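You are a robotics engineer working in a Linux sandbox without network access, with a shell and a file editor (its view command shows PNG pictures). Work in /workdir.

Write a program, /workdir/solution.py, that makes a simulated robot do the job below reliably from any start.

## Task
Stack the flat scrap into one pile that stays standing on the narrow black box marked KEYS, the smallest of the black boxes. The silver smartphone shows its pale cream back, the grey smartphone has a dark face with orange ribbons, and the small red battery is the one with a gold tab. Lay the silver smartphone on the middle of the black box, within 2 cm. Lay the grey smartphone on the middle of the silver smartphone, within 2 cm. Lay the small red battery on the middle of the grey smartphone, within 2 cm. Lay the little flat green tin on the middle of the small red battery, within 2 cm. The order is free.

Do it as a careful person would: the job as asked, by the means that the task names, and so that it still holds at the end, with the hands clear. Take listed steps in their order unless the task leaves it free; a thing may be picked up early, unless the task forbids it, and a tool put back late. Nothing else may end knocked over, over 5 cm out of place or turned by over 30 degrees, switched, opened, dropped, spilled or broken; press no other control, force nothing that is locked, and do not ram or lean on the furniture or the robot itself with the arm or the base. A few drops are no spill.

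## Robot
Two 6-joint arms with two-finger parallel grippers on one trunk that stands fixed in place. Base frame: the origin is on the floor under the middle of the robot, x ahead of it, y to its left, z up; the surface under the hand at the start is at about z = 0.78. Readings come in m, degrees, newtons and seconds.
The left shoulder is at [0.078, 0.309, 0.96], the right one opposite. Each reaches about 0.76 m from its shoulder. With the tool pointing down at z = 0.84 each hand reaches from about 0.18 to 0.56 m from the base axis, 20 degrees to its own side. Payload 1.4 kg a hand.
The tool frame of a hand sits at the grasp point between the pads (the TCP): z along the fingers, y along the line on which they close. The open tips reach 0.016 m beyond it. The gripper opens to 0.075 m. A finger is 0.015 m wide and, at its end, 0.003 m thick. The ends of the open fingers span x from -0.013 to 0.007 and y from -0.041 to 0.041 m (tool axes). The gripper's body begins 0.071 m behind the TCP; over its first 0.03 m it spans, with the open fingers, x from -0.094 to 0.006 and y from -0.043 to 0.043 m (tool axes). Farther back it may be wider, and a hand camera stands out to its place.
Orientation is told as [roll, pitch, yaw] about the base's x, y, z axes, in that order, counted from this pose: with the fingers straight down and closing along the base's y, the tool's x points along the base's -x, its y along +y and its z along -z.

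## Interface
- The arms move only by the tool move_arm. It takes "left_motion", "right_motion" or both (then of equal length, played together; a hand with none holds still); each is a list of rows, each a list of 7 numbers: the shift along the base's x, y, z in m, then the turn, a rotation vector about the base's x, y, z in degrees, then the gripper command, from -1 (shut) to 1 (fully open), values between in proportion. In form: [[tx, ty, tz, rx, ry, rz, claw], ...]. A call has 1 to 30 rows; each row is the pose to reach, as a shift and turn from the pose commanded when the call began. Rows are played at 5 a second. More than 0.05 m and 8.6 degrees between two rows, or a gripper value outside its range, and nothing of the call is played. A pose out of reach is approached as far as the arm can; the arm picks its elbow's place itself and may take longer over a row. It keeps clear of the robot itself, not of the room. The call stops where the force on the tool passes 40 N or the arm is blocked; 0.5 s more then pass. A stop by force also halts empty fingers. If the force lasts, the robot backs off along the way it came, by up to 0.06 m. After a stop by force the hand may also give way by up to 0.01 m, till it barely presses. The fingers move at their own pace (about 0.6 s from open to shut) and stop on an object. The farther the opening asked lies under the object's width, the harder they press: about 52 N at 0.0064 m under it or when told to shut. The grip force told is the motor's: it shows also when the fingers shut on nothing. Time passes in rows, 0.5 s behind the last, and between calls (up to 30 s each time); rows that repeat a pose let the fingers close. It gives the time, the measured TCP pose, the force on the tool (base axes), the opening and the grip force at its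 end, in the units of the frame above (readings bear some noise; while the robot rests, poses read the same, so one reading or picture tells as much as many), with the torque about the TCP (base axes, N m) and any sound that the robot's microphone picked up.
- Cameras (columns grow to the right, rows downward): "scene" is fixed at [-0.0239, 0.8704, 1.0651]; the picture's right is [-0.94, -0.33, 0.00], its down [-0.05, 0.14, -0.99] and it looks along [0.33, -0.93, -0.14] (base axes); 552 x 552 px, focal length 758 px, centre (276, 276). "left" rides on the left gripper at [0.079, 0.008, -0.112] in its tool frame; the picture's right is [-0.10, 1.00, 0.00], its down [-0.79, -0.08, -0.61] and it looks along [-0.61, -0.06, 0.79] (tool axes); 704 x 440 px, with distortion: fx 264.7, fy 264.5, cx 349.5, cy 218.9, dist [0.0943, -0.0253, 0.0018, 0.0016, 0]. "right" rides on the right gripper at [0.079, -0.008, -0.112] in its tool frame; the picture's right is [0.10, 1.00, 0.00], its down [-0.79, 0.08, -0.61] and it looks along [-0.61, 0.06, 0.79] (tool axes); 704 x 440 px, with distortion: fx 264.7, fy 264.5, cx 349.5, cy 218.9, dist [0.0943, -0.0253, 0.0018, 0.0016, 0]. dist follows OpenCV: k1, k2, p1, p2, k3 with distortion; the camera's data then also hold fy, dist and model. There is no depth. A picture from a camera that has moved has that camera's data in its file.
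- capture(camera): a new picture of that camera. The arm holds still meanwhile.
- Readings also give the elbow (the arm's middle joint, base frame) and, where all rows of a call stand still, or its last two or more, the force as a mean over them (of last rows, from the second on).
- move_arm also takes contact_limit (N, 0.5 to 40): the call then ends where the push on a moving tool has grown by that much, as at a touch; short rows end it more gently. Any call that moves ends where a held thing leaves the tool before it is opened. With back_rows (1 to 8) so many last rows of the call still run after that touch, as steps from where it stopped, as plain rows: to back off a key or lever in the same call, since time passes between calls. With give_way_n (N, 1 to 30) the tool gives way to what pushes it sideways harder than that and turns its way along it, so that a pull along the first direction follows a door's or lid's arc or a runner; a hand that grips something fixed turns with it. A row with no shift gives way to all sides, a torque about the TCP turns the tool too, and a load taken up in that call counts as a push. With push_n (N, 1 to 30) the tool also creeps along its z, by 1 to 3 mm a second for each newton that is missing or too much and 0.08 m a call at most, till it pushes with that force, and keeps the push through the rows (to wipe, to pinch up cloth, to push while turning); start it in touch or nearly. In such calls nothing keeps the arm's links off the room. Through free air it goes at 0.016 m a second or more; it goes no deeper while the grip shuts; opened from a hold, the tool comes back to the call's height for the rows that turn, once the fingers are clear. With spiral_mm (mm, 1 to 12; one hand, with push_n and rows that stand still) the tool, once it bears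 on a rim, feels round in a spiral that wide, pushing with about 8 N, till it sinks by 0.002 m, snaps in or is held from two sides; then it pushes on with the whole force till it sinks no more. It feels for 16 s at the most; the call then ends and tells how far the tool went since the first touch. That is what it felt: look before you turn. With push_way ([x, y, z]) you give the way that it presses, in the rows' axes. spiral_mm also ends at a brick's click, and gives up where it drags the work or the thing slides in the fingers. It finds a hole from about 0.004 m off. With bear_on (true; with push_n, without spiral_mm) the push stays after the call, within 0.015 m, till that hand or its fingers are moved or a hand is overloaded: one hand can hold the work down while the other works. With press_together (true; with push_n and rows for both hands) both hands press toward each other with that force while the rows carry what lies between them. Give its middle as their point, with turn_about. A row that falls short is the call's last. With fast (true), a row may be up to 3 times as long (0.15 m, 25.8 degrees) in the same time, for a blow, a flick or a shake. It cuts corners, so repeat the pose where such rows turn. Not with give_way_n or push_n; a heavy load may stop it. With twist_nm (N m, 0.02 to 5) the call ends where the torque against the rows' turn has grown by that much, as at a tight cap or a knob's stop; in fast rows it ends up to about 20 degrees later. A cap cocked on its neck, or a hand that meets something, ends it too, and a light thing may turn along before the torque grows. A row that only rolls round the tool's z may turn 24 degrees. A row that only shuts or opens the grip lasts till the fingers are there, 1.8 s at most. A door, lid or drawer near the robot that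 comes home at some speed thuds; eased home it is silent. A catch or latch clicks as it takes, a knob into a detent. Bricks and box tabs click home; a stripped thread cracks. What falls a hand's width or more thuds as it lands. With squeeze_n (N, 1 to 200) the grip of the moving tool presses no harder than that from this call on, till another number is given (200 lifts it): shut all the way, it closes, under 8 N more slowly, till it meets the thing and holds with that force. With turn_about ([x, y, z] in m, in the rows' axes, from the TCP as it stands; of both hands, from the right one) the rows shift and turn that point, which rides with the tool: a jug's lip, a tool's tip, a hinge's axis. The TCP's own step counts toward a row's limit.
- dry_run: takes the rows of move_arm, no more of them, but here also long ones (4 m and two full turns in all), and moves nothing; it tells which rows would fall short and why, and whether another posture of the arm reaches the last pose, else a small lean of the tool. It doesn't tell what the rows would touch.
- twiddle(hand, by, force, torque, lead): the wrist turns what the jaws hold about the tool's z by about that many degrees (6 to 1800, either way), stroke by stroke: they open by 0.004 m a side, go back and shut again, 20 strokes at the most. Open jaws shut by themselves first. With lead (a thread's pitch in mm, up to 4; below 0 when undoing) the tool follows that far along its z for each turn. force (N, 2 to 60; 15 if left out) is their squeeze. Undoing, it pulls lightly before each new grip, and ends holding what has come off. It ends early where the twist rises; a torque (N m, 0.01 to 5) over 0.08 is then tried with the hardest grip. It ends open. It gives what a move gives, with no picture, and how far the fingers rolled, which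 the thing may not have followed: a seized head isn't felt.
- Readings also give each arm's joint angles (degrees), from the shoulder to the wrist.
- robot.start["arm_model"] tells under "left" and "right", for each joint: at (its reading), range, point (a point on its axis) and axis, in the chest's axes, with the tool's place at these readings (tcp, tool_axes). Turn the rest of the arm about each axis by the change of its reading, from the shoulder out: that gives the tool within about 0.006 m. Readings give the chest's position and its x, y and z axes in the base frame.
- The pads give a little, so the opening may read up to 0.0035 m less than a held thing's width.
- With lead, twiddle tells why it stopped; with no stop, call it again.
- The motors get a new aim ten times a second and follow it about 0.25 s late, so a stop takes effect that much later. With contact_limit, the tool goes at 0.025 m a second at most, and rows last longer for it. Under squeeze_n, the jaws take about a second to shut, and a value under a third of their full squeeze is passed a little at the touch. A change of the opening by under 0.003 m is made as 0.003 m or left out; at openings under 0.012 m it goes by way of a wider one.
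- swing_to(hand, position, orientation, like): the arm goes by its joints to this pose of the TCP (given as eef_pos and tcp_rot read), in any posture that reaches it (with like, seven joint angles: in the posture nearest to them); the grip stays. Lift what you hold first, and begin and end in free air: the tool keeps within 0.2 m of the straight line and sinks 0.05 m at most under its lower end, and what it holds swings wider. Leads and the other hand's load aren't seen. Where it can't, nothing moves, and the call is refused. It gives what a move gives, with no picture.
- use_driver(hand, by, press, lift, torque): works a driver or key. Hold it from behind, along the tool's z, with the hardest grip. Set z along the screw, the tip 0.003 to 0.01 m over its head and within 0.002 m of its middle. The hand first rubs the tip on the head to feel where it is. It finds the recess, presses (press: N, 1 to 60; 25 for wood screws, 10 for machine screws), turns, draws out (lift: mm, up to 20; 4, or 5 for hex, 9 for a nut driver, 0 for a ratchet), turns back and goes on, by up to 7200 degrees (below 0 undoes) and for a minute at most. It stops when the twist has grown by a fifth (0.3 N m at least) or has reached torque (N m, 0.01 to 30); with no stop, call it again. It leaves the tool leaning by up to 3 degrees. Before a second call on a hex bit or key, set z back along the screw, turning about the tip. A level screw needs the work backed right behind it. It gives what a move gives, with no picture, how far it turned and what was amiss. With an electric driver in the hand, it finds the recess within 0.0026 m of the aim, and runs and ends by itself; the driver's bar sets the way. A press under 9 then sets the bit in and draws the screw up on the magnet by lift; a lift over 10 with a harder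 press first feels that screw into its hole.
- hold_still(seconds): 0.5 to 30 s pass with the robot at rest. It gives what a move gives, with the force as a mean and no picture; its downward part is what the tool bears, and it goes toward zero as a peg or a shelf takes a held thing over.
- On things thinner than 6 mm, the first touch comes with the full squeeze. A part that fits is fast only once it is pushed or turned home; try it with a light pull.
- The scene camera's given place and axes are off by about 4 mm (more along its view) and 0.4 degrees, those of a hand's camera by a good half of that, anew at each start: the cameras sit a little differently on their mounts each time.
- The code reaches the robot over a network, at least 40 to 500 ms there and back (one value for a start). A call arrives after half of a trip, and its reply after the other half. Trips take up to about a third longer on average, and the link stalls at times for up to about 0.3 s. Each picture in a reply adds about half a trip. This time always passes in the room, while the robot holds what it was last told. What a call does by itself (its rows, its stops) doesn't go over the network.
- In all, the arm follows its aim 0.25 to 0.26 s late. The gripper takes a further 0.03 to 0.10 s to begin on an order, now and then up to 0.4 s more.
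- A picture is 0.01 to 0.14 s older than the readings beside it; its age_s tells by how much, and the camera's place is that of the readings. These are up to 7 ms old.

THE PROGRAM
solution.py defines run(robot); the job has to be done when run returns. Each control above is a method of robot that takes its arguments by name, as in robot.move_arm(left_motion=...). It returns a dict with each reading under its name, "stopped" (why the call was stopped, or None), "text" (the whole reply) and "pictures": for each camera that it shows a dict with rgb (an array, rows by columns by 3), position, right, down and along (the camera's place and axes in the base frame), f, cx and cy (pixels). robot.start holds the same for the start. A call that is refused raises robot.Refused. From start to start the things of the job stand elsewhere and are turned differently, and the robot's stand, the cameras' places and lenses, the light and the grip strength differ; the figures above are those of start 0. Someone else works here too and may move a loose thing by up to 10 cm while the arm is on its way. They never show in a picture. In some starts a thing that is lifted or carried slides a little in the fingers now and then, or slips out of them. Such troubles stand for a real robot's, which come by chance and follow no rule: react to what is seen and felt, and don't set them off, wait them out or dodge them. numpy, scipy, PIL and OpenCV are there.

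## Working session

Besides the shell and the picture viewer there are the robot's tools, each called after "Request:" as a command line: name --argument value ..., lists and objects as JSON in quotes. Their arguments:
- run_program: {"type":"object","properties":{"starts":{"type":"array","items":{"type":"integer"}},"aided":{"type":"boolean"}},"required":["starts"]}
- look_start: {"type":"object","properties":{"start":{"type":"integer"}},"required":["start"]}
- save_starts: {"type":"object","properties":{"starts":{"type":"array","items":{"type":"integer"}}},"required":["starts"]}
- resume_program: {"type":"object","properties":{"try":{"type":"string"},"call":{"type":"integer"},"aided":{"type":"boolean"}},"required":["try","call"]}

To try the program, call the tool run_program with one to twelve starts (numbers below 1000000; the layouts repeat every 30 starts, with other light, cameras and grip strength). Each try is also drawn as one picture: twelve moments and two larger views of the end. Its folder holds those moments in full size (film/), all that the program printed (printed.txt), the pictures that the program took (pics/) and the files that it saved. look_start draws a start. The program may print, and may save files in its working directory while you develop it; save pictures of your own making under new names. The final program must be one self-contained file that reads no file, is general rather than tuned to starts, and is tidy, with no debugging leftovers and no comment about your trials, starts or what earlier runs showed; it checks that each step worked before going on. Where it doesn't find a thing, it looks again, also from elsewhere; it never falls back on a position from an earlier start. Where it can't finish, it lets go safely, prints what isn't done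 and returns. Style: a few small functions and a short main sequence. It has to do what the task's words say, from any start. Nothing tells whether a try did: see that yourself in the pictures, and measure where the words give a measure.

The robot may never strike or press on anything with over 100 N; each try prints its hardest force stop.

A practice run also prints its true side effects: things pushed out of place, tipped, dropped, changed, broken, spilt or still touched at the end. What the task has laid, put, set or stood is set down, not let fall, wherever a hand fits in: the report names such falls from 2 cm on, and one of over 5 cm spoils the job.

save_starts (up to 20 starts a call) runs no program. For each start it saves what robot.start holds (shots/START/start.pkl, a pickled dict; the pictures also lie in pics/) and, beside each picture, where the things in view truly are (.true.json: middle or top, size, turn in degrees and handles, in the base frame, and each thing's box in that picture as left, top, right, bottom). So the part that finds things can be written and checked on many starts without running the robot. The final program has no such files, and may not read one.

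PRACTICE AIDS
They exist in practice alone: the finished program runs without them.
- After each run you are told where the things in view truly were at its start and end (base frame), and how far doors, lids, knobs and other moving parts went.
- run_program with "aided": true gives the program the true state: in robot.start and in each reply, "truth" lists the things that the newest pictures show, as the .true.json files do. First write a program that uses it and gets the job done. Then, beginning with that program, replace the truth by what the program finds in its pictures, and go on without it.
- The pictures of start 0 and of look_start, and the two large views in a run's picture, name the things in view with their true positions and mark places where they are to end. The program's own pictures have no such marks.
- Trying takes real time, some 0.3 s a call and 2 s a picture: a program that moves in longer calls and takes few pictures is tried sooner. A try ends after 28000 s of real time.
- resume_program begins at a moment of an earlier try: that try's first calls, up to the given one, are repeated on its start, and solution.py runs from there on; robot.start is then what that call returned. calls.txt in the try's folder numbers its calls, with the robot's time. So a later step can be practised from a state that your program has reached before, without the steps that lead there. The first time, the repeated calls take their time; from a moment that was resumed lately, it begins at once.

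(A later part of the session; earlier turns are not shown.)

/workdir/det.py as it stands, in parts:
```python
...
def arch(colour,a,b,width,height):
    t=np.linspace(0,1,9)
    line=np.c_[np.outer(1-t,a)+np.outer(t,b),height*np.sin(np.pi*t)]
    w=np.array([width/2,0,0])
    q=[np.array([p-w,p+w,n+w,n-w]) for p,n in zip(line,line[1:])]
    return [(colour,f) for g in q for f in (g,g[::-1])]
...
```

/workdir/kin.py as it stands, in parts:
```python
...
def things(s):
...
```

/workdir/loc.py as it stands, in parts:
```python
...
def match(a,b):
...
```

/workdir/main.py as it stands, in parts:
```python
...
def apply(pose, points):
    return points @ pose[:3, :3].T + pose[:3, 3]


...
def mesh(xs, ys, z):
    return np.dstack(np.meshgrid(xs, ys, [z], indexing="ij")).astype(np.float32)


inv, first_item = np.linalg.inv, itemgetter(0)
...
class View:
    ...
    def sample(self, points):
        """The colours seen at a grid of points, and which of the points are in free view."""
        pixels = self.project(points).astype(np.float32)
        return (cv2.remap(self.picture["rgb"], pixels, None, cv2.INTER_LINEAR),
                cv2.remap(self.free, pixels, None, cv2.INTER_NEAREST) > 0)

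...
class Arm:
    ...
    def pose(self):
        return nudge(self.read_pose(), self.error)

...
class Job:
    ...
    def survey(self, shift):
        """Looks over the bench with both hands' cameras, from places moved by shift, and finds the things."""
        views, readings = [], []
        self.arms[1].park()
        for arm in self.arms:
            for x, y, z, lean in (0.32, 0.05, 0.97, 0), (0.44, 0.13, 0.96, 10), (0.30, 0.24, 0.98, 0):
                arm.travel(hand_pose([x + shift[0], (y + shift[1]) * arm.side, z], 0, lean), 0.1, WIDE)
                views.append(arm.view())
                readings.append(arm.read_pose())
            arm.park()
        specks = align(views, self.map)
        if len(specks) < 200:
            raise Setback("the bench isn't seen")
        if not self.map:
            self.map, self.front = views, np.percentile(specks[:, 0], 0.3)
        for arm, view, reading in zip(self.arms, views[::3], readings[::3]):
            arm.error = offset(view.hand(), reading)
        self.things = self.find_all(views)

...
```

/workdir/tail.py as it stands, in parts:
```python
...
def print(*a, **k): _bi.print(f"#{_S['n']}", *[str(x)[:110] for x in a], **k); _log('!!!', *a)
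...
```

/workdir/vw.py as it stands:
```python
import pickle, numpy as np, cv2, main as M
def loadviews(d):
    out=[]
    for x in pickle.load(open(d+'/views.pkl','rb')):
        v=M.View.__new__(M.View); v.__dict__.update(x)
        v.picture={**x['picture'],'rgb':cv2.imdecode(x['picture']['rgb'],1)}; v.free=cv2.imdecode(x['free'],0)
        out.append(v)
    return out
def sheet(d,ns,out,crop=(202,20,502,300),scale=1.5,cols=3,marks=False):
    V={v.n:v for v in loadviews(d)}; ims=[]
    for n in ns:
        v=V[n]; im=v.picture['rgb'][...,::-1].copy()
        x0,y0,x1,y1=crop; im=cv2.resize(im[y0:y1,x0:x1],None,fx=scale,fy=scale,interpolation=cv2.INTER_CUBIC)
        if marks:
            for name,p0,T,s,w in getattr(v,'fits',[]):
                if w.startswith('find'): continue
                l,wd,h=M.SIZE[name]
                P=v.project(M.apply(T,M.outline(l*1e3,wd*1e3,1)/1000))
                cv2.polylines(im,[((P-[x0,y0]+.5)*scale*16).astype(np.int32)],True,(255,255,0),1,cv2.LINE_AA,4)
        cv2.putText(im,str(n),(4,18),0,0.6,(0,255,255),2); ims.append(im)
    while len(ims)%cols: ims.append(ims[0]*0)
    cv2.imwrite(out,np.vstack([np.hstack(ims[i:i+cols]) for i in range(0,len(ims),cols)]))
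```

```bash
cd /workdir; cat > lg.sh <<'EOF'
#!/bin/bash
# lg.sh run from to : log lines between call numbers
awk -v a=$2 -v b=$3 '{ if (match($0,/#[0-9]+/)) n=substr($0,RSTART+1,RLENGTH-1)+0; if (n>=a && n<=b) print }' runs/$1/log.txt | sed -e 's/<build<run//; s/<build//; s/  */ /g; s/\[ /[/g' | cut -c1-${4:-170}
EOF
chmod +x lg.sh; ./lg.sh 009_start3 140 205
```

```text
 #140 t218.1 r move<travel<pick n10 ask[148.5 197.4 -0.2] got[149.2 197.7 6. ] rot[1.6 -0.2 0.9] z81.1 F[-5.9, -5.1, -1.3] o0.0461 g0.0
LOOK #141 specks 1555 change[-0.2 -7.5 -1.5 -1.6 0.2 -0.5] err[-6.3 -10.6 -7.9 -0.9 3.1 -0.2] tipz 79.7
 FIT locate<confirm<pick battery s=0.85 own[-0.1 0.2 0. 0. 0. -0.2] at[404.5 8.5 785. -89.6 0. 0. ]
 #142 t220.8 r move<settle<pick n5 ask[-0.3 7.3 -44.7] got[2.6 9.3 -40.6] rot[0.3 -0.1 0.3] z39.0 F[0.1, -0.4, 1.5] o0.0461 g0.1
 #143 t221.9 r move<settle<pick n2 ask[-2.9 -2. -4.1] got[-4.6 -3.7 -10.2] rot[-0.7 0.3 -0.1] z28.9 F[2.9, 2.1, 0.7] o0.0461 g0.2
 #144 t223.1 r move<settle<pick n2 ask[1.7 1.7 6.1] got[-0.2 -0.3 0.3] rot[-0.7 0.4 -0.1] z29.2 F[-1.5, -1.3, -1.4] o0.0461 g0.1
 #145 t224.3 r move<settle<pick n2 ask[1.9 2. 5.8] got[3.7 3.4 6. ] rot[0. -0.2 -0.1] z35.2 F[0.7, 0.5, -0.9] o0.0461 g0.0
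LOOK #146 specks 1250 change[-0. -1. -0.3 -0.2 -0. 0.1] err[-6.3 -11.6 -8.3 -1.1 3.1 -0.1] tipz 34.8
 FIT locate<confirm<pick battery s=0.88 own[-0.1 -0.1 0. 0. 0. 0.1] at[404.4 8.5 785. -89.5 0. 0. ]
 #147 t226.4 r move<settle<pick n3 ask[-1.9 -0.4 -19.8] got[0. 1.1 -12.7] rot[0.4 -0.8 -0. ] z22.1 F[1.7, 1.5, 0.0] o0.0461 g0.1
 #148 t227.6 r move<settle<pick n2 ask[-1.9 -1.5 -7.1] got[-2. -0.8 -4.2] rot[0.5 -0.2 0.1] z17.9 F[-4.1, -4.4, 1.0] o0.0461 g0.1
 #149 t228.8 r move<settle<pick n2 ask[0.1 -0.7 -2.9] got[-0.8 -1.3 -3.9] rot[0.1 0.2 0.1] z14.0 F[-7.4, -6.7, 0.4] o0.0461 g0.1
LOOK #150 specks 988 change[0.7 0.1 0.9 0. -0.1 -0. ] err[-5.6 -11.4 -7.4 -1.1 3. -0.1] tipz 14.9
 FIT locate<confirm<pick battery s=0.89 own[0. 0.1 0. 0. 0. 0. ] at[404.5 8.5 785. -89.5 0. 0. ]
 #151 t230.8 r lower<straddle<pick n2 ask[0.2 0.4 -6. ] got[-0.1 1.1 -4.4] rot[-0. 0.1 0.1] z10.5 F[-0.7, -1.2, 1.3] o0.0461 g0.1
 #152 t232.0 r lower<straddle<pick n2 ask[0.3 -0.7 -4.2] got[1.5 0.3 -2.5] rot[0.2 -0.1 0. ] z8.0 F[0.2, 0.2, 1.5] o0.0461 g0.1
 #153 t233.1 r lower<straddle<pick n2 ask[-1.2 -1. -3.2] got[-2.2 -1.2 -5.1] rot[-0.1 0.2 0. ] z2.9 F[-1.5, -2.0, 1.7] o0.0461 g0.0
 #154 t234.3 r lower<straddle<pick n2 ask[0. 0. -2.] got[0.7 -0.1 -1.3] rot[-0.1 -0. 0. ] z1.6 F[-0.1, -0.5, 1.3] o0.0461 g0.1
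 #155 t235.5 r lower<straddle<pick n2 ask[0. 0. -2.] got[-0.3 0.2 -1.1] rot[0.1 -0.1 -0. ] z0.5 F[0.2, 0.0, 1.0] o0.0461 g0.1
 #156 t236.7 r lower<straddle<pick n2 ask[0. 0. -2.] got[0.1 0.3 -0.7] rot[0. 0. 0.1] z-0.2 F[0.3, -0.5, 3.6] o0.0461 g0.1
 #157 t237.9 r lower<straddle<pick n2 ask[0. 0. -2.] got[0. 0. -0.1] rot[0. 0. 0.] z-0.3 F[-0.2, -0.4, 3.6] o0.0459 g0.1
 #158 t239.1 r lower<straddle<pick n2 ask[0. 0. -2.] got[0. 0.1 -0.1] rot[0. 0. 0.] z-0.4 F[0.0, 0.5, 4.5] o0.0459 g0.2
 #159 t240.3 r lower<straddle<pick n2 ask[0. 0. 4.] got[-0.1 -0.1 0.2] rot[0. 0. 0.] z-0.2 F[-0.8, -1.5, 2.1] o0.0459 g0.0
CORRECT right [0. 0. 0.2] -> [-0.2 -1.7 -2.8]
 #160 t241.5 r lift<straddle<pick n2 ask[0. 0. 1.2] got[0.1 0. 0.1] rot[0. 0. 0.] z0.1 F[-0.5, -0.3, 2.6] o0.0461 g0.0
 #161 t242.7 r lift<straddle<pick n2 ask[-0.1 0. 1.2] got[0. 0. 0.] rot[0. 0. 0.] z0.1 F[-0.8, -0.7, 2.4] o0.0461 g0.2
 #162 t243.9 r lift<straddle<pick n2 ask[-0.1 0. 1.2] got[0. 0. 0.1] rot[0. 0. 0.] z0.2 F[-0.8, -1.6, 1.5] o0.0461 g0.0
 #163 t245.0 r lift<straddle<pick n2 ask[-0.1 0. 1.2] got[-0.1 0. 0.1] rot[0. 0. 0.] z0.3 F[-1.3, -0.3, 0.7] o0.0461 g0.0
 #164 t246.2 r lift<straddle<pick n2 ask[0. 0. 1.2] got[0. -0.1 0.1] rot[0. 0. 0.] z0.4 F[-1.1, -1.8, 0.8] o0.0461 g0.0
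 #165 t247.4 r lift<straddle<pick n2 ask[0. 0.1 1.2] got[-0.1 -0.1 0. ] rot[-0.1 -0. 0. ] z0.4 F[-1.1, -1.0, -0.1] o0.0461 g0.0
 #166 t248.5 r lift<straddle<pick n2 ask[0.1 0.2 1.2] got[-0.1 -0.1 0.1] rot[-0.1 0.1 -0.1] z0.5 F[-1.3, -1.1, 0.1] o0.0461 g0.1
 #167 t249.7 r lift<straddle<pick n2 ask[0.2 0.3 1.2] got[-0.9 -0.8 0.9] rot[-0.3 0.3 -0. ] z1.4 F[3.0, 2.8, -0.5] o0.0461 g0.1
 #168 t251.9 r set_opening<pick n6 ask[0. 0. 0.] got[0.3 0.1 -0.1] rot[0. 0. 0.] z1.3 F[0.8, 0.4, 0.1] o0.0225 g53.4
LOOK #169 specks 768 change[-0.6 -0.1 0.1 -0. 0.1 0. ] err[-6.2 -11.5 -7.3 -1.1 3.1 -0.1] tipz 1.4
 FIT pick battery s=0.90 own[-0. -2.2 0. 0. 0. 0. ] at[402.3 8.5 785. -89.4 0. 0. ]
CORRECT right [-0.1 -0. 0. ] -> [-0.2 -1.6 -2.8]
 #170 t253.8 r lift<pick n2 ask[0. 0. 4.] got[-0.3 -0.2 0.3] rot[0. 0. 0.] z1.7 F[1.5, 1.8, 0.0] o0.0225 g53.2
 #171 t255.0 r lift<pick n2 ask[0.3 0.2 4. ] got[-1.5 -1.8 0.3] rot[-0.4 0.5 0. ] z2.1 F[-0.6, -1.0, -1.9] o0.0225 g53.2
 #172 t256.2 r lift<pick n2 ask[1.8 2. 4. ] got[0.5 -0.3 3. ] rot[-0.4 0.5 0. ] z5.1 F[-0.8, -0.5, -1.6] o0.0225 g53.3
 #173 t257.4 r lift<pick n2 ask[1.3 2.3 4. ] got[1.2 2. 2.1] rot[-0.2 0.2 -0.1] z7.1 F[-0.4, -0.5, -2.3] o0.0225 g53.1
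 #174 t258.7 r lift<pick n2 ask[0.1 0.3 4. ] got[2.1 2.3 7.8] rot[0.5 -0.6 -0. ] z14.9 F[3.3, 2.5, -0.4] o0.0225 g52.8
 #175 t260.5 r move<travel<carry n5 ask[0. 0. 57.6] got[-0.2 -0.9 53.3] rot[-0.3 0.3 0.1] z68.2 F[1.0, 0.6, -1.8] o0.0225 g52.7
 #176 t263.3 r move<travel<carry n10 ask[-191.7 -148.7 4.3] got[-190.1 -144.5 13.9] rot[-1.6 -0.8 0.1] z82.2 F[3.0, 1.8, 0.4] o0.0225 g52.9
LOOK #177 specks 1127 change[1.8 1.4 1. -0.2 -0.2 0. ] err[-4.1 -9.4 -6.3 -1.3 2.9 -0.1] tipz 83.2
 FIT watch_hold<aim battery s=0.85 own[-0.4 -0.8 0. -0. -0. 0.7] at[216.4 -133.3 866.7 -117.8 -1.2 1.7]
 FIT locate<confirm<aim grey phone s=0.75 own[-0.1 -0.1 0. 0. 0. 0.4] at[257.6 -181.8 818.5 -103.3 0. 0. ]
 #178 t265.9 r move<travel<carry n4 ask[35.6 -60.9 -10.6] got[33.3 -60.3 -9.1] rot[-0.1 -0.3 -0.3] z74.0 F[1.6, 2.1, 0.8] o0.0225 g52.7
 #179 t267.2 r move<settle<place n3 ask[2.3 -0.6 -14.1] got[4.4 -0.2 -11.4] rot[0.2 -0.7 -0.1] z62.6 F[-0.3, 1.2, 2.5] o0.0225 g52.6
 #180 t268.4 r move<settle<place n2 ask[-2.1 -0.4 -2.7] got[-1.9 -0.7 -2.9] rot[0.3 -0.1 -0.2] z59.7 F[-0.4, 0.8, 2.3] o0.0225 g52.4
LOOK #181 specks 866 change[-1.6 5.6 1.5 1.2 0. 0.2] err[-5.7 -3.7 -4.8 -0. 2.9 0.2] tipz 61.1
 FIT watch_hold<place battery s=0.84 own[0.9 -0.2 0. 0. -0. 0.4] at[249.9 -188.9 844.8 -117.8 1.4 -0.6]
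 #182 t270.6 r move<settle<place n2 ask[1.9 -4.6 -8.3] got[1.1 -3.5 -8.6] rot[0.5 0.3 0.5] z52.6 F[-0.1, 3.0, 1.8] o0.0225 g52.9
 #183 t271.8 r move<settle<place n2 ask[0.8 -1.1 0.3] got[0.2 0. -0.2] rot[0.4 0.3 0.3] z52.4 F[-2.1, -0.4, 3.2] o0.0225 g53.3
LOOK #184 specks 750 change[-0.1 0.5 0. 0.2 0.1 -0. ] err[-5.8 -3.3 -4.8 0.2 3. 0.2] tipz 52.4
 FIT watch_hold<place battery s=0.80 own[-0.6 -0. -0. 0. -0. 0. ] at[251.2 -191.6 836. -117.9 0.4 -0.6]
 #185 t273.8 r lower<place n2 ask[0.4 -2.1 -5. ] got[4.5 -0.2 -0.2] rot[0.3 -0.8 0. ] z52.2 F[-1.0, -1.3, 6.3] o0.0225 g52.5
 #186 t275.0 r lower<place n2 ask[-4.1 -1.9 -4.9] got[2.5 0.7 -0.6] rot[0.3 -1.5 -0.1] z51.5 F[-0.9, 0.9, 9.1] o0.0225 g52.7
 #187 t276.1 r lower<place n2 ask[-6.6 -2.6 -4.7] got[-0.6 -0.3 -3.6] rot[0.4 -1.5 -0.2] z47.9 F[-1.6, -0.6, 9.5] o0.0225 g52.9
 #188 t277.3 r lower<place n2 ask[-6. -2.3 -3.2] got[-3.5 -0.5 -1.3] rot[0.3 -0.8 -0.1] z46.7 F[1.8, 0.9, 12.2] o0.0225 g52.5
 #189 t278.5 r lower<place n2 ask[-2.5 -1.8 -2.7] got[-0.8 -1.3 -0.8] rot[0.1 -0.3 -0.1] z45.9 F[-1.3, 0.1, 15.3] o0.0225 g53.1
 #190 t279.6 r lower<place n2 ask[-1.7 -0.5 -2.4] got[-13.6 -9.1 -8.8] rot[-2.1 2.7 -0. ] z37.4 F[-0.2, 0.2, 11.0] o0.0225 g53.0
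 #191 t280.8 r lower<place n2 ask[0. 0. -2.] got[0.1 -0.5 -0.2] rot[-0.1 0. -0.1] z37.2 F[-0.9, 0.6, 12.2] o0.0225 g52.7
 #192 t282.0 r lower<place n2 ask[0. 0. -2.] got[0. -1.1 -0.3] rot[-0.5 -0.2 0.1] z36.9 F[-1.4, -0.8, 13.6] o0.0225 g53.1
 #193 t283.1 r lower<place n2 ask[0. 0. 4.] got[-0.4 -0.4 0.2] rot[-0. 0.1 0. ] z37.1 F[-0.4, -0.5, 9.4] o0.0225 g53.1
 #194 t285.7 r set_opening<let_go<place n6 ask[0. 0. 0.] got[0.3 -0.7 1. ] rot[-0.3 -0.4 0.1] z38.1 F[1.3, 1.4, 0.3] o0.0465 g0.1
 #195 t286.9 r lift<let_go<place n2 ask[0. 0. 4.] got[-0.5 -0.5 -1.2] rot[0.2 0.4 -0.1] z36.9 F[-1.1, -1.6, 4.7] o0.0465 g0.0
 #196 t288.1 r lift<let_go<place n2 ask[0.5 0.5 4. ] got[-0.9 0.5 0.7] rot[0.2 0.6 0.2] z37.6 F[1.7, 0.0, 0.8] o0.0465 g0.1
 #197 t289.3 r lift<let_go<place n2 ask[1.4 0. 4. ] got[-3. -1.9 0.7] rot[-0.2 1.3 0.1] z38.4 F[0.9, 0.8, -0.9] o0.0465 g0.1
 #198 t290.5 r lift<let_go<place n2 ask[4.4 1.9 4. ] got[0.6 1. 2.4] rot[-0.1 0.7 -0.1] z40.8 F[-2.1, -0.8, -2.0] o0.0465 g0.1
 #199 t291.6 r lift<let_go<place n2 ask[3.8 0.9 4. ] got[3.4 1.5 3.7] rot[0.1 0.2 -0.2] z44.4 F[0.1, -0.5, -3.8] o0.0465 g0.2
 #200 t292.8 r lift<let_go<place n2 ask[0.4 -0.6 4. ] got[-0.3 -1.2 3.7] rot[0.1 0.2 0.2] z48.1 F[0.3, -0.1, -2.9] o0.0465 g0.1
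 #201 t294.4 r move<travel<let_go n4 ask[0. 0. 30.] got[0.8 0.3 30. ] rot[0. -0. 0.] z78.1 F[0.0, 0.5, -2.3] o0.0465 g0.1
LOOK #202 specks 814 change[0.3 -0.3 -0. -0.1 0. -0.3] err[-5.6 -3.7 -4.8 0.1 3. -0.1] tipz 78.1
 FIT locate<confirm<place battery s=0.23 own[0.2 -0.3 0. 0. 0. -21.4] at[251.4 -193.8 823.5 -139.6 0. 0. ]
 guess battery s=0.78 at[238.2 -208.3 823.5 -120.2 0. 0. ]
 guess battery s=0.70 at[238.6 -208.6 823.5 60. 0. 0. ]
 guess battery s=0.45 at[232.6 -218.5 823.5 -119.6 0. 0. ]
 guess battery s=0.45 at[232.7 -218.8 823.5 59.7 0. 0. ]
!!! Setback: the battery has not stayed where it was laid.
 #203 t297.4 r move<travel<survey n3 ask[0. 0. 21.9] got[0.6 0.4 21.8] rot[0.1 -0. 0.1] z99.9 F[0.1, -0.2, -1.7] o0.0465 g0.1
 #204 t300.4 r move<travel<survey n11 ask[49.2 117.4 73.5] got[51.6 117.4 78.3] rot[-2.8 0.9 0.3] z179.0 F[1.1, -0.3, -0.9] o0.075 g0.1
```

```bash
cd /workdir && export OMP_NUM_THREADS=1 OPENBLAS_NUM_THREADS=1; python -c "
from vw import *
ns=[v.n for v in loadviews('runs/009_start3')]; print(ns)
sheet('runs/009_start3',[n for n in ns if 175<n<203]+[n for n in ns if 216<n<280][-8:],'viz/s9a.png',crop=(252,70,452,250),scale=1.7,cols=4)"
```

```text
[3, 5, 7, 10, 12, 14, 17, 20, 22, 40, 48, 51, 54, 70, 73, 75, 77, 80, 82, 84, 87, 92, 95, 111, 117, 120, 124, 138, 141, 146, 150, 169, 177, 181, 184, 202, 205, 207, 209, 212, 214, 216, 219, 223, 226, 233, 240, 242, 246, 249, 279, 282, 284, 286, 289, 291, 293, 296, 298, 300, 303, 305, 307, 310, 312, 314, 317, 319, 321, 324, 326, 328, 331, 333, 335, 338, 340, 342, 345, 347, 349, 352, 354, 356, 359, 361, 363, 366, 368, 370, 373, 375, 377, 380, 382, 384, 387, 389, 391, 394, 396, 398, 401, 403, 405, 408, 410, 412, 415, 417, 419, 422, 424, 426, 429, 431, 433, 436, 438, 440, 443, 445, 447, 450, 452, 454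, 457, 459, 461]
```

View /workdir/viz/s9a.png

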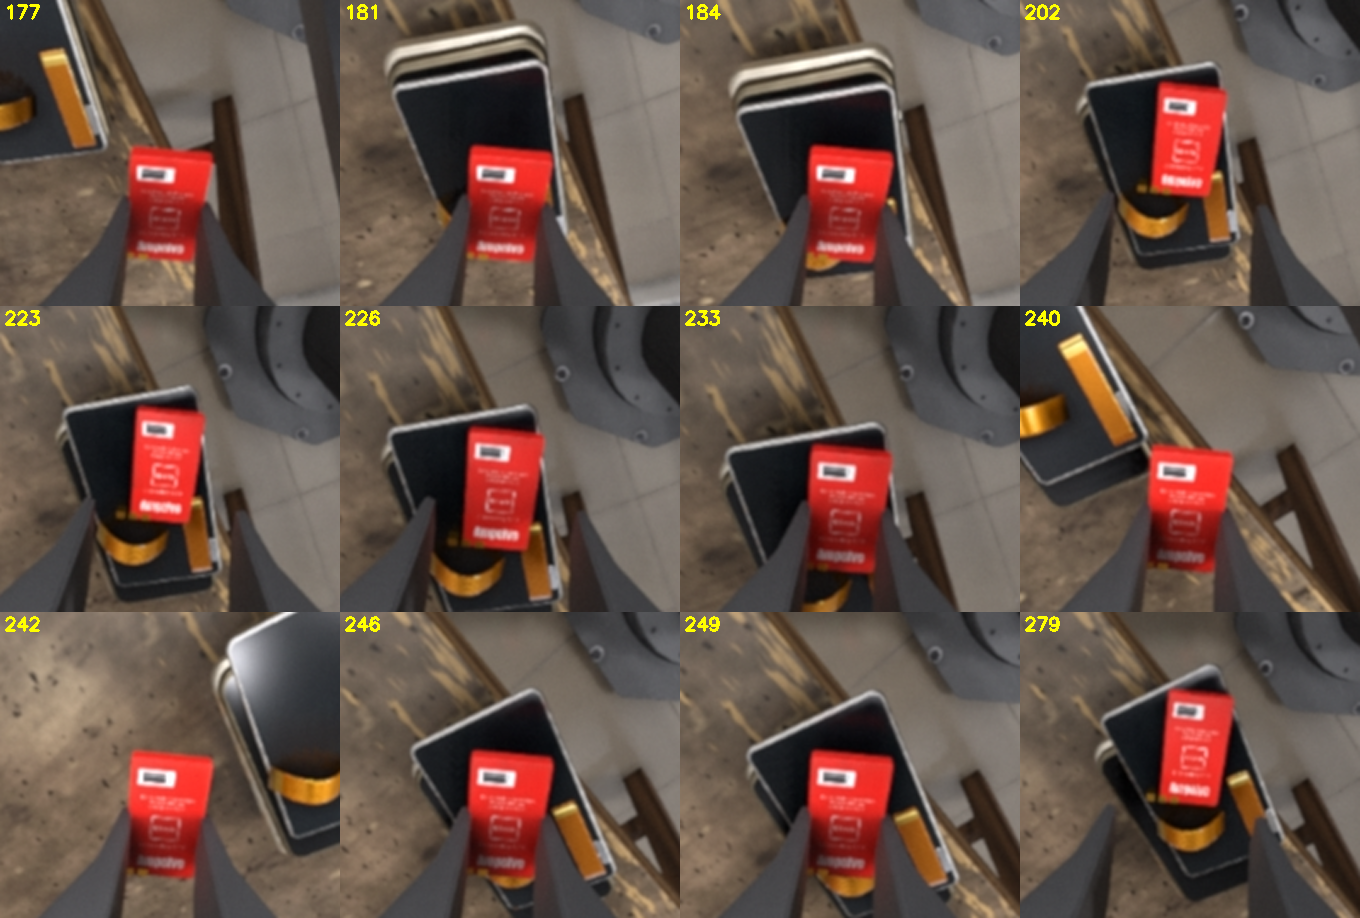

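```bash
cd /workdir && export OMP_NUM_THREADS=1 OPENBLAS_NUM_THREADS=1; python -c "
import kin
print(kin.things(0)['phone display'])" ; cat > arch.py <<'EOF'
from vw import *
import glob
ims=[]
sel=[]
for d in ['runs/008_start0','runs/009_start1','runs/009_start3','runs/009_start27']:
    for v in loadviews(d):
        for name,p0,T,s,w in getattr(v,'fits',[]):
            if name=='grey phone' and s>0.7 and not w.startswith(('find','watch','check')) and 'find_all' not in w:
                eye=M.apply(M.inv(T),v.pose[:3,3])*1000
                sel.append((v,T,eye,d))
print([(v.n,e.round().astype(int).tolist()) for v,T,e,d in sel])
pickle.dump(sel,open('viz/sel.pkl','wb'))
def ortho(v,T,z=0):
    g=M.mesh(np.arange(-50,25,0.2)/1000,np.arange(-35,40,0.2)/1000,z)
    im=v.sample(M.apply(T,g))[0][...,::-1].copy()
    for k in range(-50,25,10): cv2.line(im,(0,(k+50)*5),(8,(k+50)*5),(255,255,0)); cv2.putText(im,str(k),(10,(k+50)*5+4),0,.35,(255,255,0))
    for k in range(-30,40,10): cv2.line(im,((k+35)*5,0),((k+35)*5,8),(255,255,0)); cv2.putText(im,str(k),((k+35)*5-6,20),0,.35,(255,255,0))
    eye=M.apply(M.inv(T),v.pose[:3,3])*1000
    for sgn in (-1,1):
        A=M.ARCH+[4.25*sgn,0,0]; f=eye[:2]+(A[:,:2]-eye[:2])*eye[2]/(eye[2]-A[:,2:])
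        cv2.polylines(im,[((f+[50,35])[:,::-1]*5).astype(np.int32)],False,(0,255,0),1)
    cv2.putText(im,str(eye.round().astype(int).tolist()),(100,365),0,.5,(255,255,255))
    return im
E=np.array([e for _,_,e,_ in sel]); D=E[:,:2]/E[:,2:]
pick=[0]
for _ in range(7): pick.append(int(np.argmax(np.min(np.linalg.norm(D[:,None]-D[pick],axis=2),1))))
ims=[ortho(*sel[i][:2]) for i in pick]
cv2.imwrite('viz/arch.png',np.vstack([np.hstack(ims[:4]),np.hstack(ims[4:])]))
EOF
python arch.py
```

```text
{'name': 'phone display', 'centre': [0.32, -0.168, 0.795], 'size': [0.085, 0.049, 0.017], 'yaw': -93.0, 'tilt': 0, 'foot_top_z': [0.787, 0.804], 'box': [258, 344, 309, 364]}
[(65, [79, 1, 198]), (70, [78, 8, 150]), (73, [79, 7, 132]), (79, [77, 8, 121]), (81, [77, 7, 121]), (106, [77, 8, 164]), (135, [64, -87, 147]), (78, [120, 8, 166]), (81, [116, 7, 118]), (149, [119, -8, 157]), (204, [116, -5, 133]), (240, [108, -76, 117]), (87, [130, 10, 130]), (177, [56, -72, 158]), (16, [82, 4, 197]), (21, [77, 7, 149]), (24, [78, 6, 132]), (45, [79, 9, 122]), (168, [-79, 3, 206]), (172, [-75, -7, 156]), (177, [-79, -5, 133]), (196, [-77, -8, 125]), (230, [-76, -7, 166]), (267, [-43, 62, 158])]
```

View /workdir/viz/arch.png

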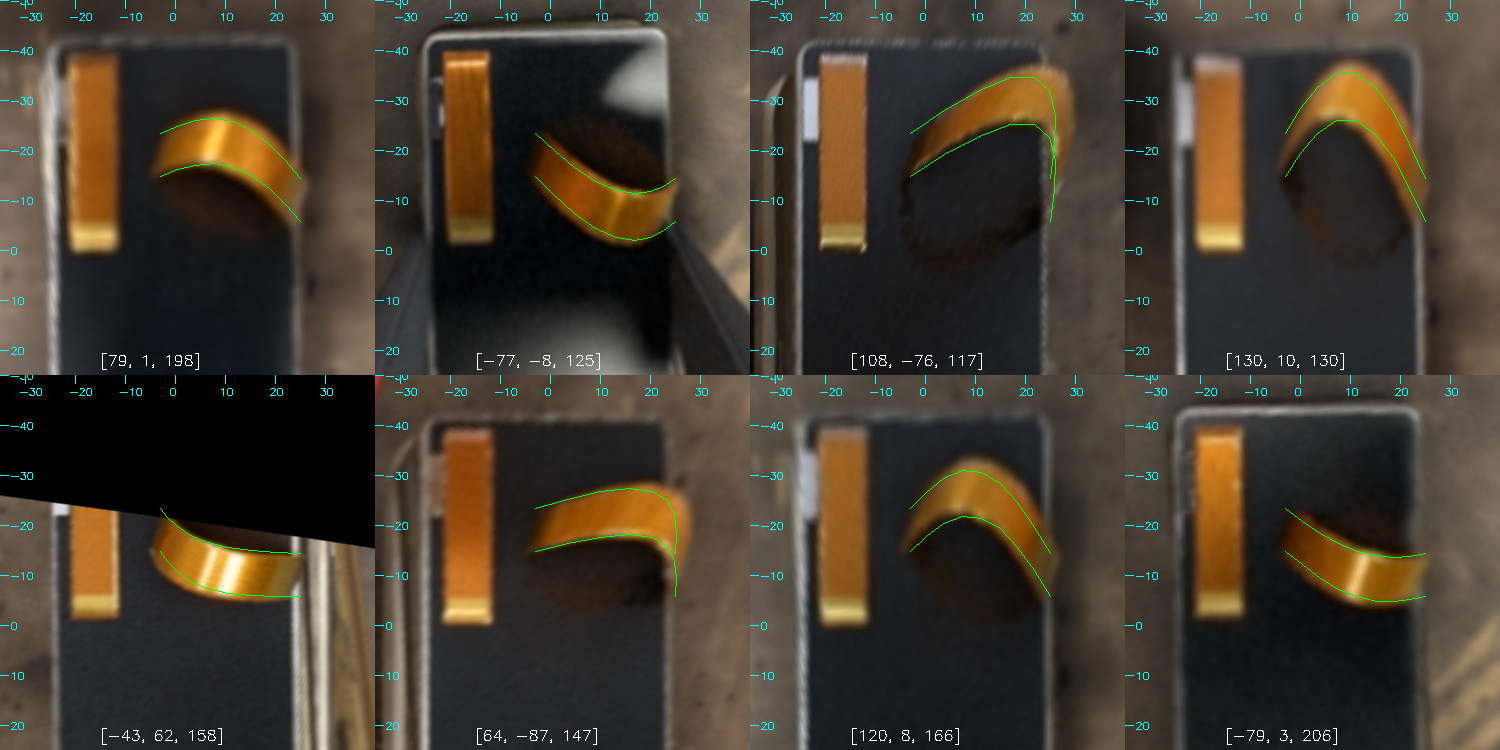

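```bash
cd /workdir && ./lg.sh 009_start1 100 111; echo; ./lg.sh 009_start27 45 68; echo; ./lg.sh 009_start3 293 294 | grep -v guess
```

```text
 #100 t133.7 r lift<straddle<pick n2 ask[1.7 0.9 1.2] got[1.1 0.8 0.4] rot[-0.2 0.2 0.1] z1.2 F[2.2, 0.9, -2.5] o0.0721 g0.0
 #101 t135.6 r set_opening<pick n6 ask[0. 0. 0.] got[0. 0. 0.1] rot[0.1 -0.1 -0. ] z1.3 F[3.3, 0.4, -0.1] o0.049 g49.8
LOOK #102 specks 491 change[-0.1 0.4 -0.6 0. 0.1 0.1] err[-1.6 0.1 -3.2 -0.8 -0.5 0.9] tipz 0.7
 FIT pick grey phone s=0.66 own[-0.1 -0.2 0. 0. 0. -1.3] at[418.9 -168.4 790.5 -94.2 0. 0. ]
CORRECT right [1.1 -0.1 -0. ] -> [-1.1 -1.1 -2.9]
 #103 t137.1 r lift<pick n2 ask[0. 0. 4.] got[-0.8 -0.2 0.8] rot[-0.1 0.1 0. ] z1.5 F[2.7, 1.9, -2.1] o0.049 g50.3
 #104 t138.0 r lift<pick n2 ask[0.8 0.2 4. ] got[-2. -0.9 3.1] rot[-0.2 0.6 0. ] z4.6 F[-2.4, 0.8, -3.2] o0.049 g49.5
 #105 t139.0 r lift<pick n2 ask[2.8 1.1 4. ] got[2.4 0.4 3.3] rot[-0.1 0.2 -0. ] z7.9 F[0.5, 0.0, -1.8] o0.049 g49.9
 #106 t139.9 r lift<pick n2 ask[0.4 0.7 4. ] got[-0.1 0.8 3.2] rot[-0.1 0.2 0.1] z11.1 F[0.1, 0.1, -3.6] o0.049 g50.0
 #107 t141.3 r move<travel<carry n4 ask[0. 0. 36.9] got[1.6 -0.3 36.5] rot[0.1 -0.1 -0. ] z47.6 F[-1.5, -1.2, -4.2] o0.049 g49.9
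 #108 t144.7 r move<travel<carry n14 ask[73.7 91.2 0.4] got[75.9 91.8 9.6] rot[-2. -1.7 0.3] z57.2 F[-4.8, -4.2, -1.8] o0.049 g49.8
LOOK #109 specks 1025 change[2.1 0.2 -0.1 -0.1 0.3 -0.2] err[1.7 1.2 -3.4 -0.9 -0.2 0.7] tipz 57.1
 FIT watch_hold<aim grey phone s=0.48 own[-4.2 0. -2.1 0. 5.1 0. ] at[505.6 -79.9 845. -178.2 6.4 2.1]
!!! Setback: the grey phone has slid in the fingers.
 #110 t149.1 r move<travel<carry n8 ask[-95.7 177.4 -9.1] got[-94.3 177.1 -9.2] rot[-0.4 0.5 -0.7] z47.9 F[-4.2, -4.8, -1.1] o0.049 g49.9
LOOK #111 specks 929 change[-2.6 1.9 -2.7 -0.3 -0.6 0. ] err[-1.7 3. -6.1 -1.3 -0.8 0.7] tipz 45.2

LOOK #45 specks 297 change[0. -0.6 -0.5 0.1 0.1 -0.1] err[6.4 2.9 4.5 1.1 -3. 2.1] tipz 0.7
 FIT pick grey phone s=0.73 own[-0.1 -0.2 0. 0. 0. -1.5] at[377.3 -169.4 790.5 -94.2 0. 0. ]
CORRECT right [1. -0. -0.] -> [-0. -1. 4.]
 #46 t81.7 r lift<pick n2 ask[0. 0. 4.] got[-0.6 -0.6 1.3] rot[-0.1 0.1 -0. ] z2.0 F[1.7, 0.8, -0.7] o0.0493 g51.2
 #47 t82.9 r lift<pick n2 ask[0.6 0.6 4. ] got[-0.9 0.2 3.1] rot[-0.2 0.3 -0. ] z5.1 F[-0.6, -0.3, -3.4] o0.0493 g50.6
 #48 t84.0 r lift<pick n2 ask[1.5 0.4 4. ] got[2.4 0.5 3.6] rot[0. 0. 0.] z8.7 F[0.3, 0.8, -2.9] o0.0493 g51.5
 #49 t85.7 r move<travel<carry n4 ask[0. 0. 31.3] got[0.3 0.1 31.7] rot[-0.1 0. -0. ] z40.4 F[0.1, -0.6, -3.2] o0.0493 g51.6
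 #50 t90.5 r move<travel<carry n20 ask[-15.6 207.2 -0.4] got[-13.4 204.9 7.3] rot[2.4 -3.8 0.3] z47.6 F[-4.0, -4.1, -1.8] o0.0493 g50.9
 #51 t92.1 r move<settle<place n4 ask[-2.2 2.3 -27. ] got[-0.1 2.1 -27.2] rot[-0.3 -0.7 -0.4] z20.4 F[-5.5, -5.4, -1.7] o0.0493 g51.1
 #52 t93.3 r move<settle<place n2 ask[-2.1 0.2 0.2] got[-1.6 1. -0.1] rot[-0.1 -0.2 -0.2] z20.4 F[-3.1, -2.4, -1.3] o0.0493 g50.7
LOOK #53 specks 614 change[-5.6 3.3 -1. 0.6 0.4 -0.2] err[2.5 6.9 3.4 1.7 -2.6 1.8] tipz 19.4
 FIT watch_hold<place grey phone s=0.63 own[-5.4 -0. -7. -0. 3.2 0. ] at[360.8 40.4 802.1 134.5 2.7 -0.2]
 #54 t95.5 r move<settle<place n2 ask[1.7 -0.8 1.6] got[-1.2 0.2 1.1] rot[-0.1 0.2 0.2] z20.9 F[-6.9, -2.9, -1.2] o0.0493 g50.5
 #55 t96.7 r move<settle<place n2 ask[2.9 -1. 0.5] got[3.9 -1.2 1. ] rot[0.1 0.1 0.1] z21.9 F[-6.8, -5.3, -1.3] o0.0493 g51.2
LOOK #56 specks 696 change[-1.9 1.4 -0.1 0. -0.1 0.3] err[0.7 8.2 3.3 1.7 -2.7 2.1] tipz 21.7
 FIT watch_hold<place grey phone s=0.65 own[0.6 0. 1.3 -0. -0.6 -0. ] at[360.7 41.7 805.2 135.4 -0.6 -0.1]
 #57 t98.8 r lower<place n2 ask[1.3 -1.6 -5.9] got[0.2 -0.2 -4.2] rot[0.1 0.4 0.4] z17.5 F[-6.0, -5.3, 0.0] o0.0493 g51.1
 #58 t100.0 r lower<place n2 ask[1.1 -1.4 -4.2] got[3.3 1.1 -1.6] rot[0.5 -0.3 0.1] z15.9 F[-0.9, 1.1, 0.5] o0.0493 g50.7
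 #59 t101.2 r lower<place n2 ask[-2.2 -2.5 -3.6] got[-2.4 -3.6 -4.9] rot[-0.1 -0.1 0. ] z10.9 F[-0.7, -0.2, -0.3] o0.0493 g50.8
 #60 t102.4 r lower<place n2 ask[0.2 1.1 -2. ] got[-0.5 -0.4 -2. ] rot[-0.3 0.1 0. ] z8.9 F[-3.1, -2.2, -0.8] o0.0493 g50.2
 #61 t103.7 r lower<place n2 ask[0. 0. -2.] got[0. 0.7 -1.8] rot[0.1 -0.1 -0. ] z7.1 F[-1.7, -0.8, 0.4] o0.0493 g50.8
 #62 t104.8 r lower<place n2 ask[0. 0. -2.] got[1. 0.2 -1.7] rot[0.1 -0.1 -0. ] z5.4 F[-1.2, -0.6, -0.1] o0.0493 g50.8
 #63 t106.0 r lower<place n2 ask[0. 0. -2.] got[0.5 0.4 -1.5] rot[0.1 -0.1 -0. ] z3.9 F[-1.1, -0.1, 1.0] o0.0493 g51.1
 #64 t107.3 r lower<place n2 ask[0. 0. -2.] got[-0.2 -0.1 -1. ] rot[0. 0. 0.] z2.9 F[-0.6, -0.9, 0.1] o0.0493 g50.6
 #65 t108.5 r lower<place n2 ask[0. 0. -2.] got[-0.3 -0.3 -1. ] rot[-0.1 0.1 0. ] z1.9 F[-1.0, -0.2, 1.5] o0.0493 g50.3
 #66 t109.7 r lower<place n2 ask[0. 0. -2.] got[0. 0. -0.1] rot[0. 0. 0.] z1.8 F[-2.0, 0.2, 2.9] o0.0493 g50.5
!!! Setback: the grey phone doesn't come to rest at the right height.
 #67 t113.1 r move<travel<carry n4 ask[0. 0. 38.2] got[-4.2 -4.2 17.8] rot[-1.4 1.5 -0.1] z19.6 F[-0.4, 0.2, -4.4] o0.0493 g51.1
 #68 t114.5 r move<travel<carry n3 ask[4.2 4.2 20.4] got[6.1 5.9 21.7] rot[0.3 -0.3 -0.1] z41.3 F[2.3, 0.8, -2.4] o0.0493 g51.1

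 #294 t433.4 l move<travel<park n9 ask[-43.1 219.8 4.8] got[-46. 220.3 5. ] rot[0. 0.5 -0. ] z184.3 F[-3.3, -1.9, -1.8] o0.075 g0.1
SURVEY 22642 front 0.241
 FIT locate<find_all<survey tin s=0.83 own[0.1 -0. 0. 0. 0. -0.2] at[406.3 -65.6 786. -179. 0. 0. ]
 FIT locate<find_all<survey battery s=0.00 own[-0. 0. 0. 0. 0. 0.] at[234.7 -212.9 823.5 -135.7 0. 0. ]
 FIT locate<find_all<survey battery s=0.41 own[7.4 -10.9 -10.3 -13. 14. -13.6] at[601.5 -202.4 813.2 -13.8 12.2 -14.7]
 FIT locate<find_all<survey grey phone s=0.11 own[5.3 -0.2 0. 0. 0. 2.9] at[249.2 -200.7 818.5 -101.5 0. 0. ]
 FIT locate<find_all<survey silver phone s=0.07 own[-1.5 -4.2 0. 0. 0. 4.1] at[252.3 -182. 808. -98.6 0. 0. ]
 FIT locate<find_all<survey silver phone s=0.35 own[-3.1 -0.4 2.8 -3. -1.3 0.3] at[679.2 -368.9 790.8 -58.1 -1.3 -3. ]
 FIT locate<find_all<survey box s=-0.02 own[-1.1 -1.1 0. 0. 0. 8. ] at[255.1 -181.7 800. -79.9 0. 0. ]
FOUND box None
FOUND silver phone None
FOUND grey phone None
FOUND battery None
FOUND tin [406.3 -65.6 786. -179. 0. 0. ]
!!! Setback: the box isn't seen.
```

```bash
cd /workdir && export OMP_NUM_THREADS=1 OPENBLAS_NUM_THREADS=1; python -c "
from vw import *
ns=[v.n for v in loadviews('runs/009_start1')]
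sheet('runs/009_start1',[n for n in ns if 80<n<150][:8],'viz/s9b.png',crop=(202,40,502,280),scale=1.2,cols=4,marks=True)"
```

```text
(no output)
```

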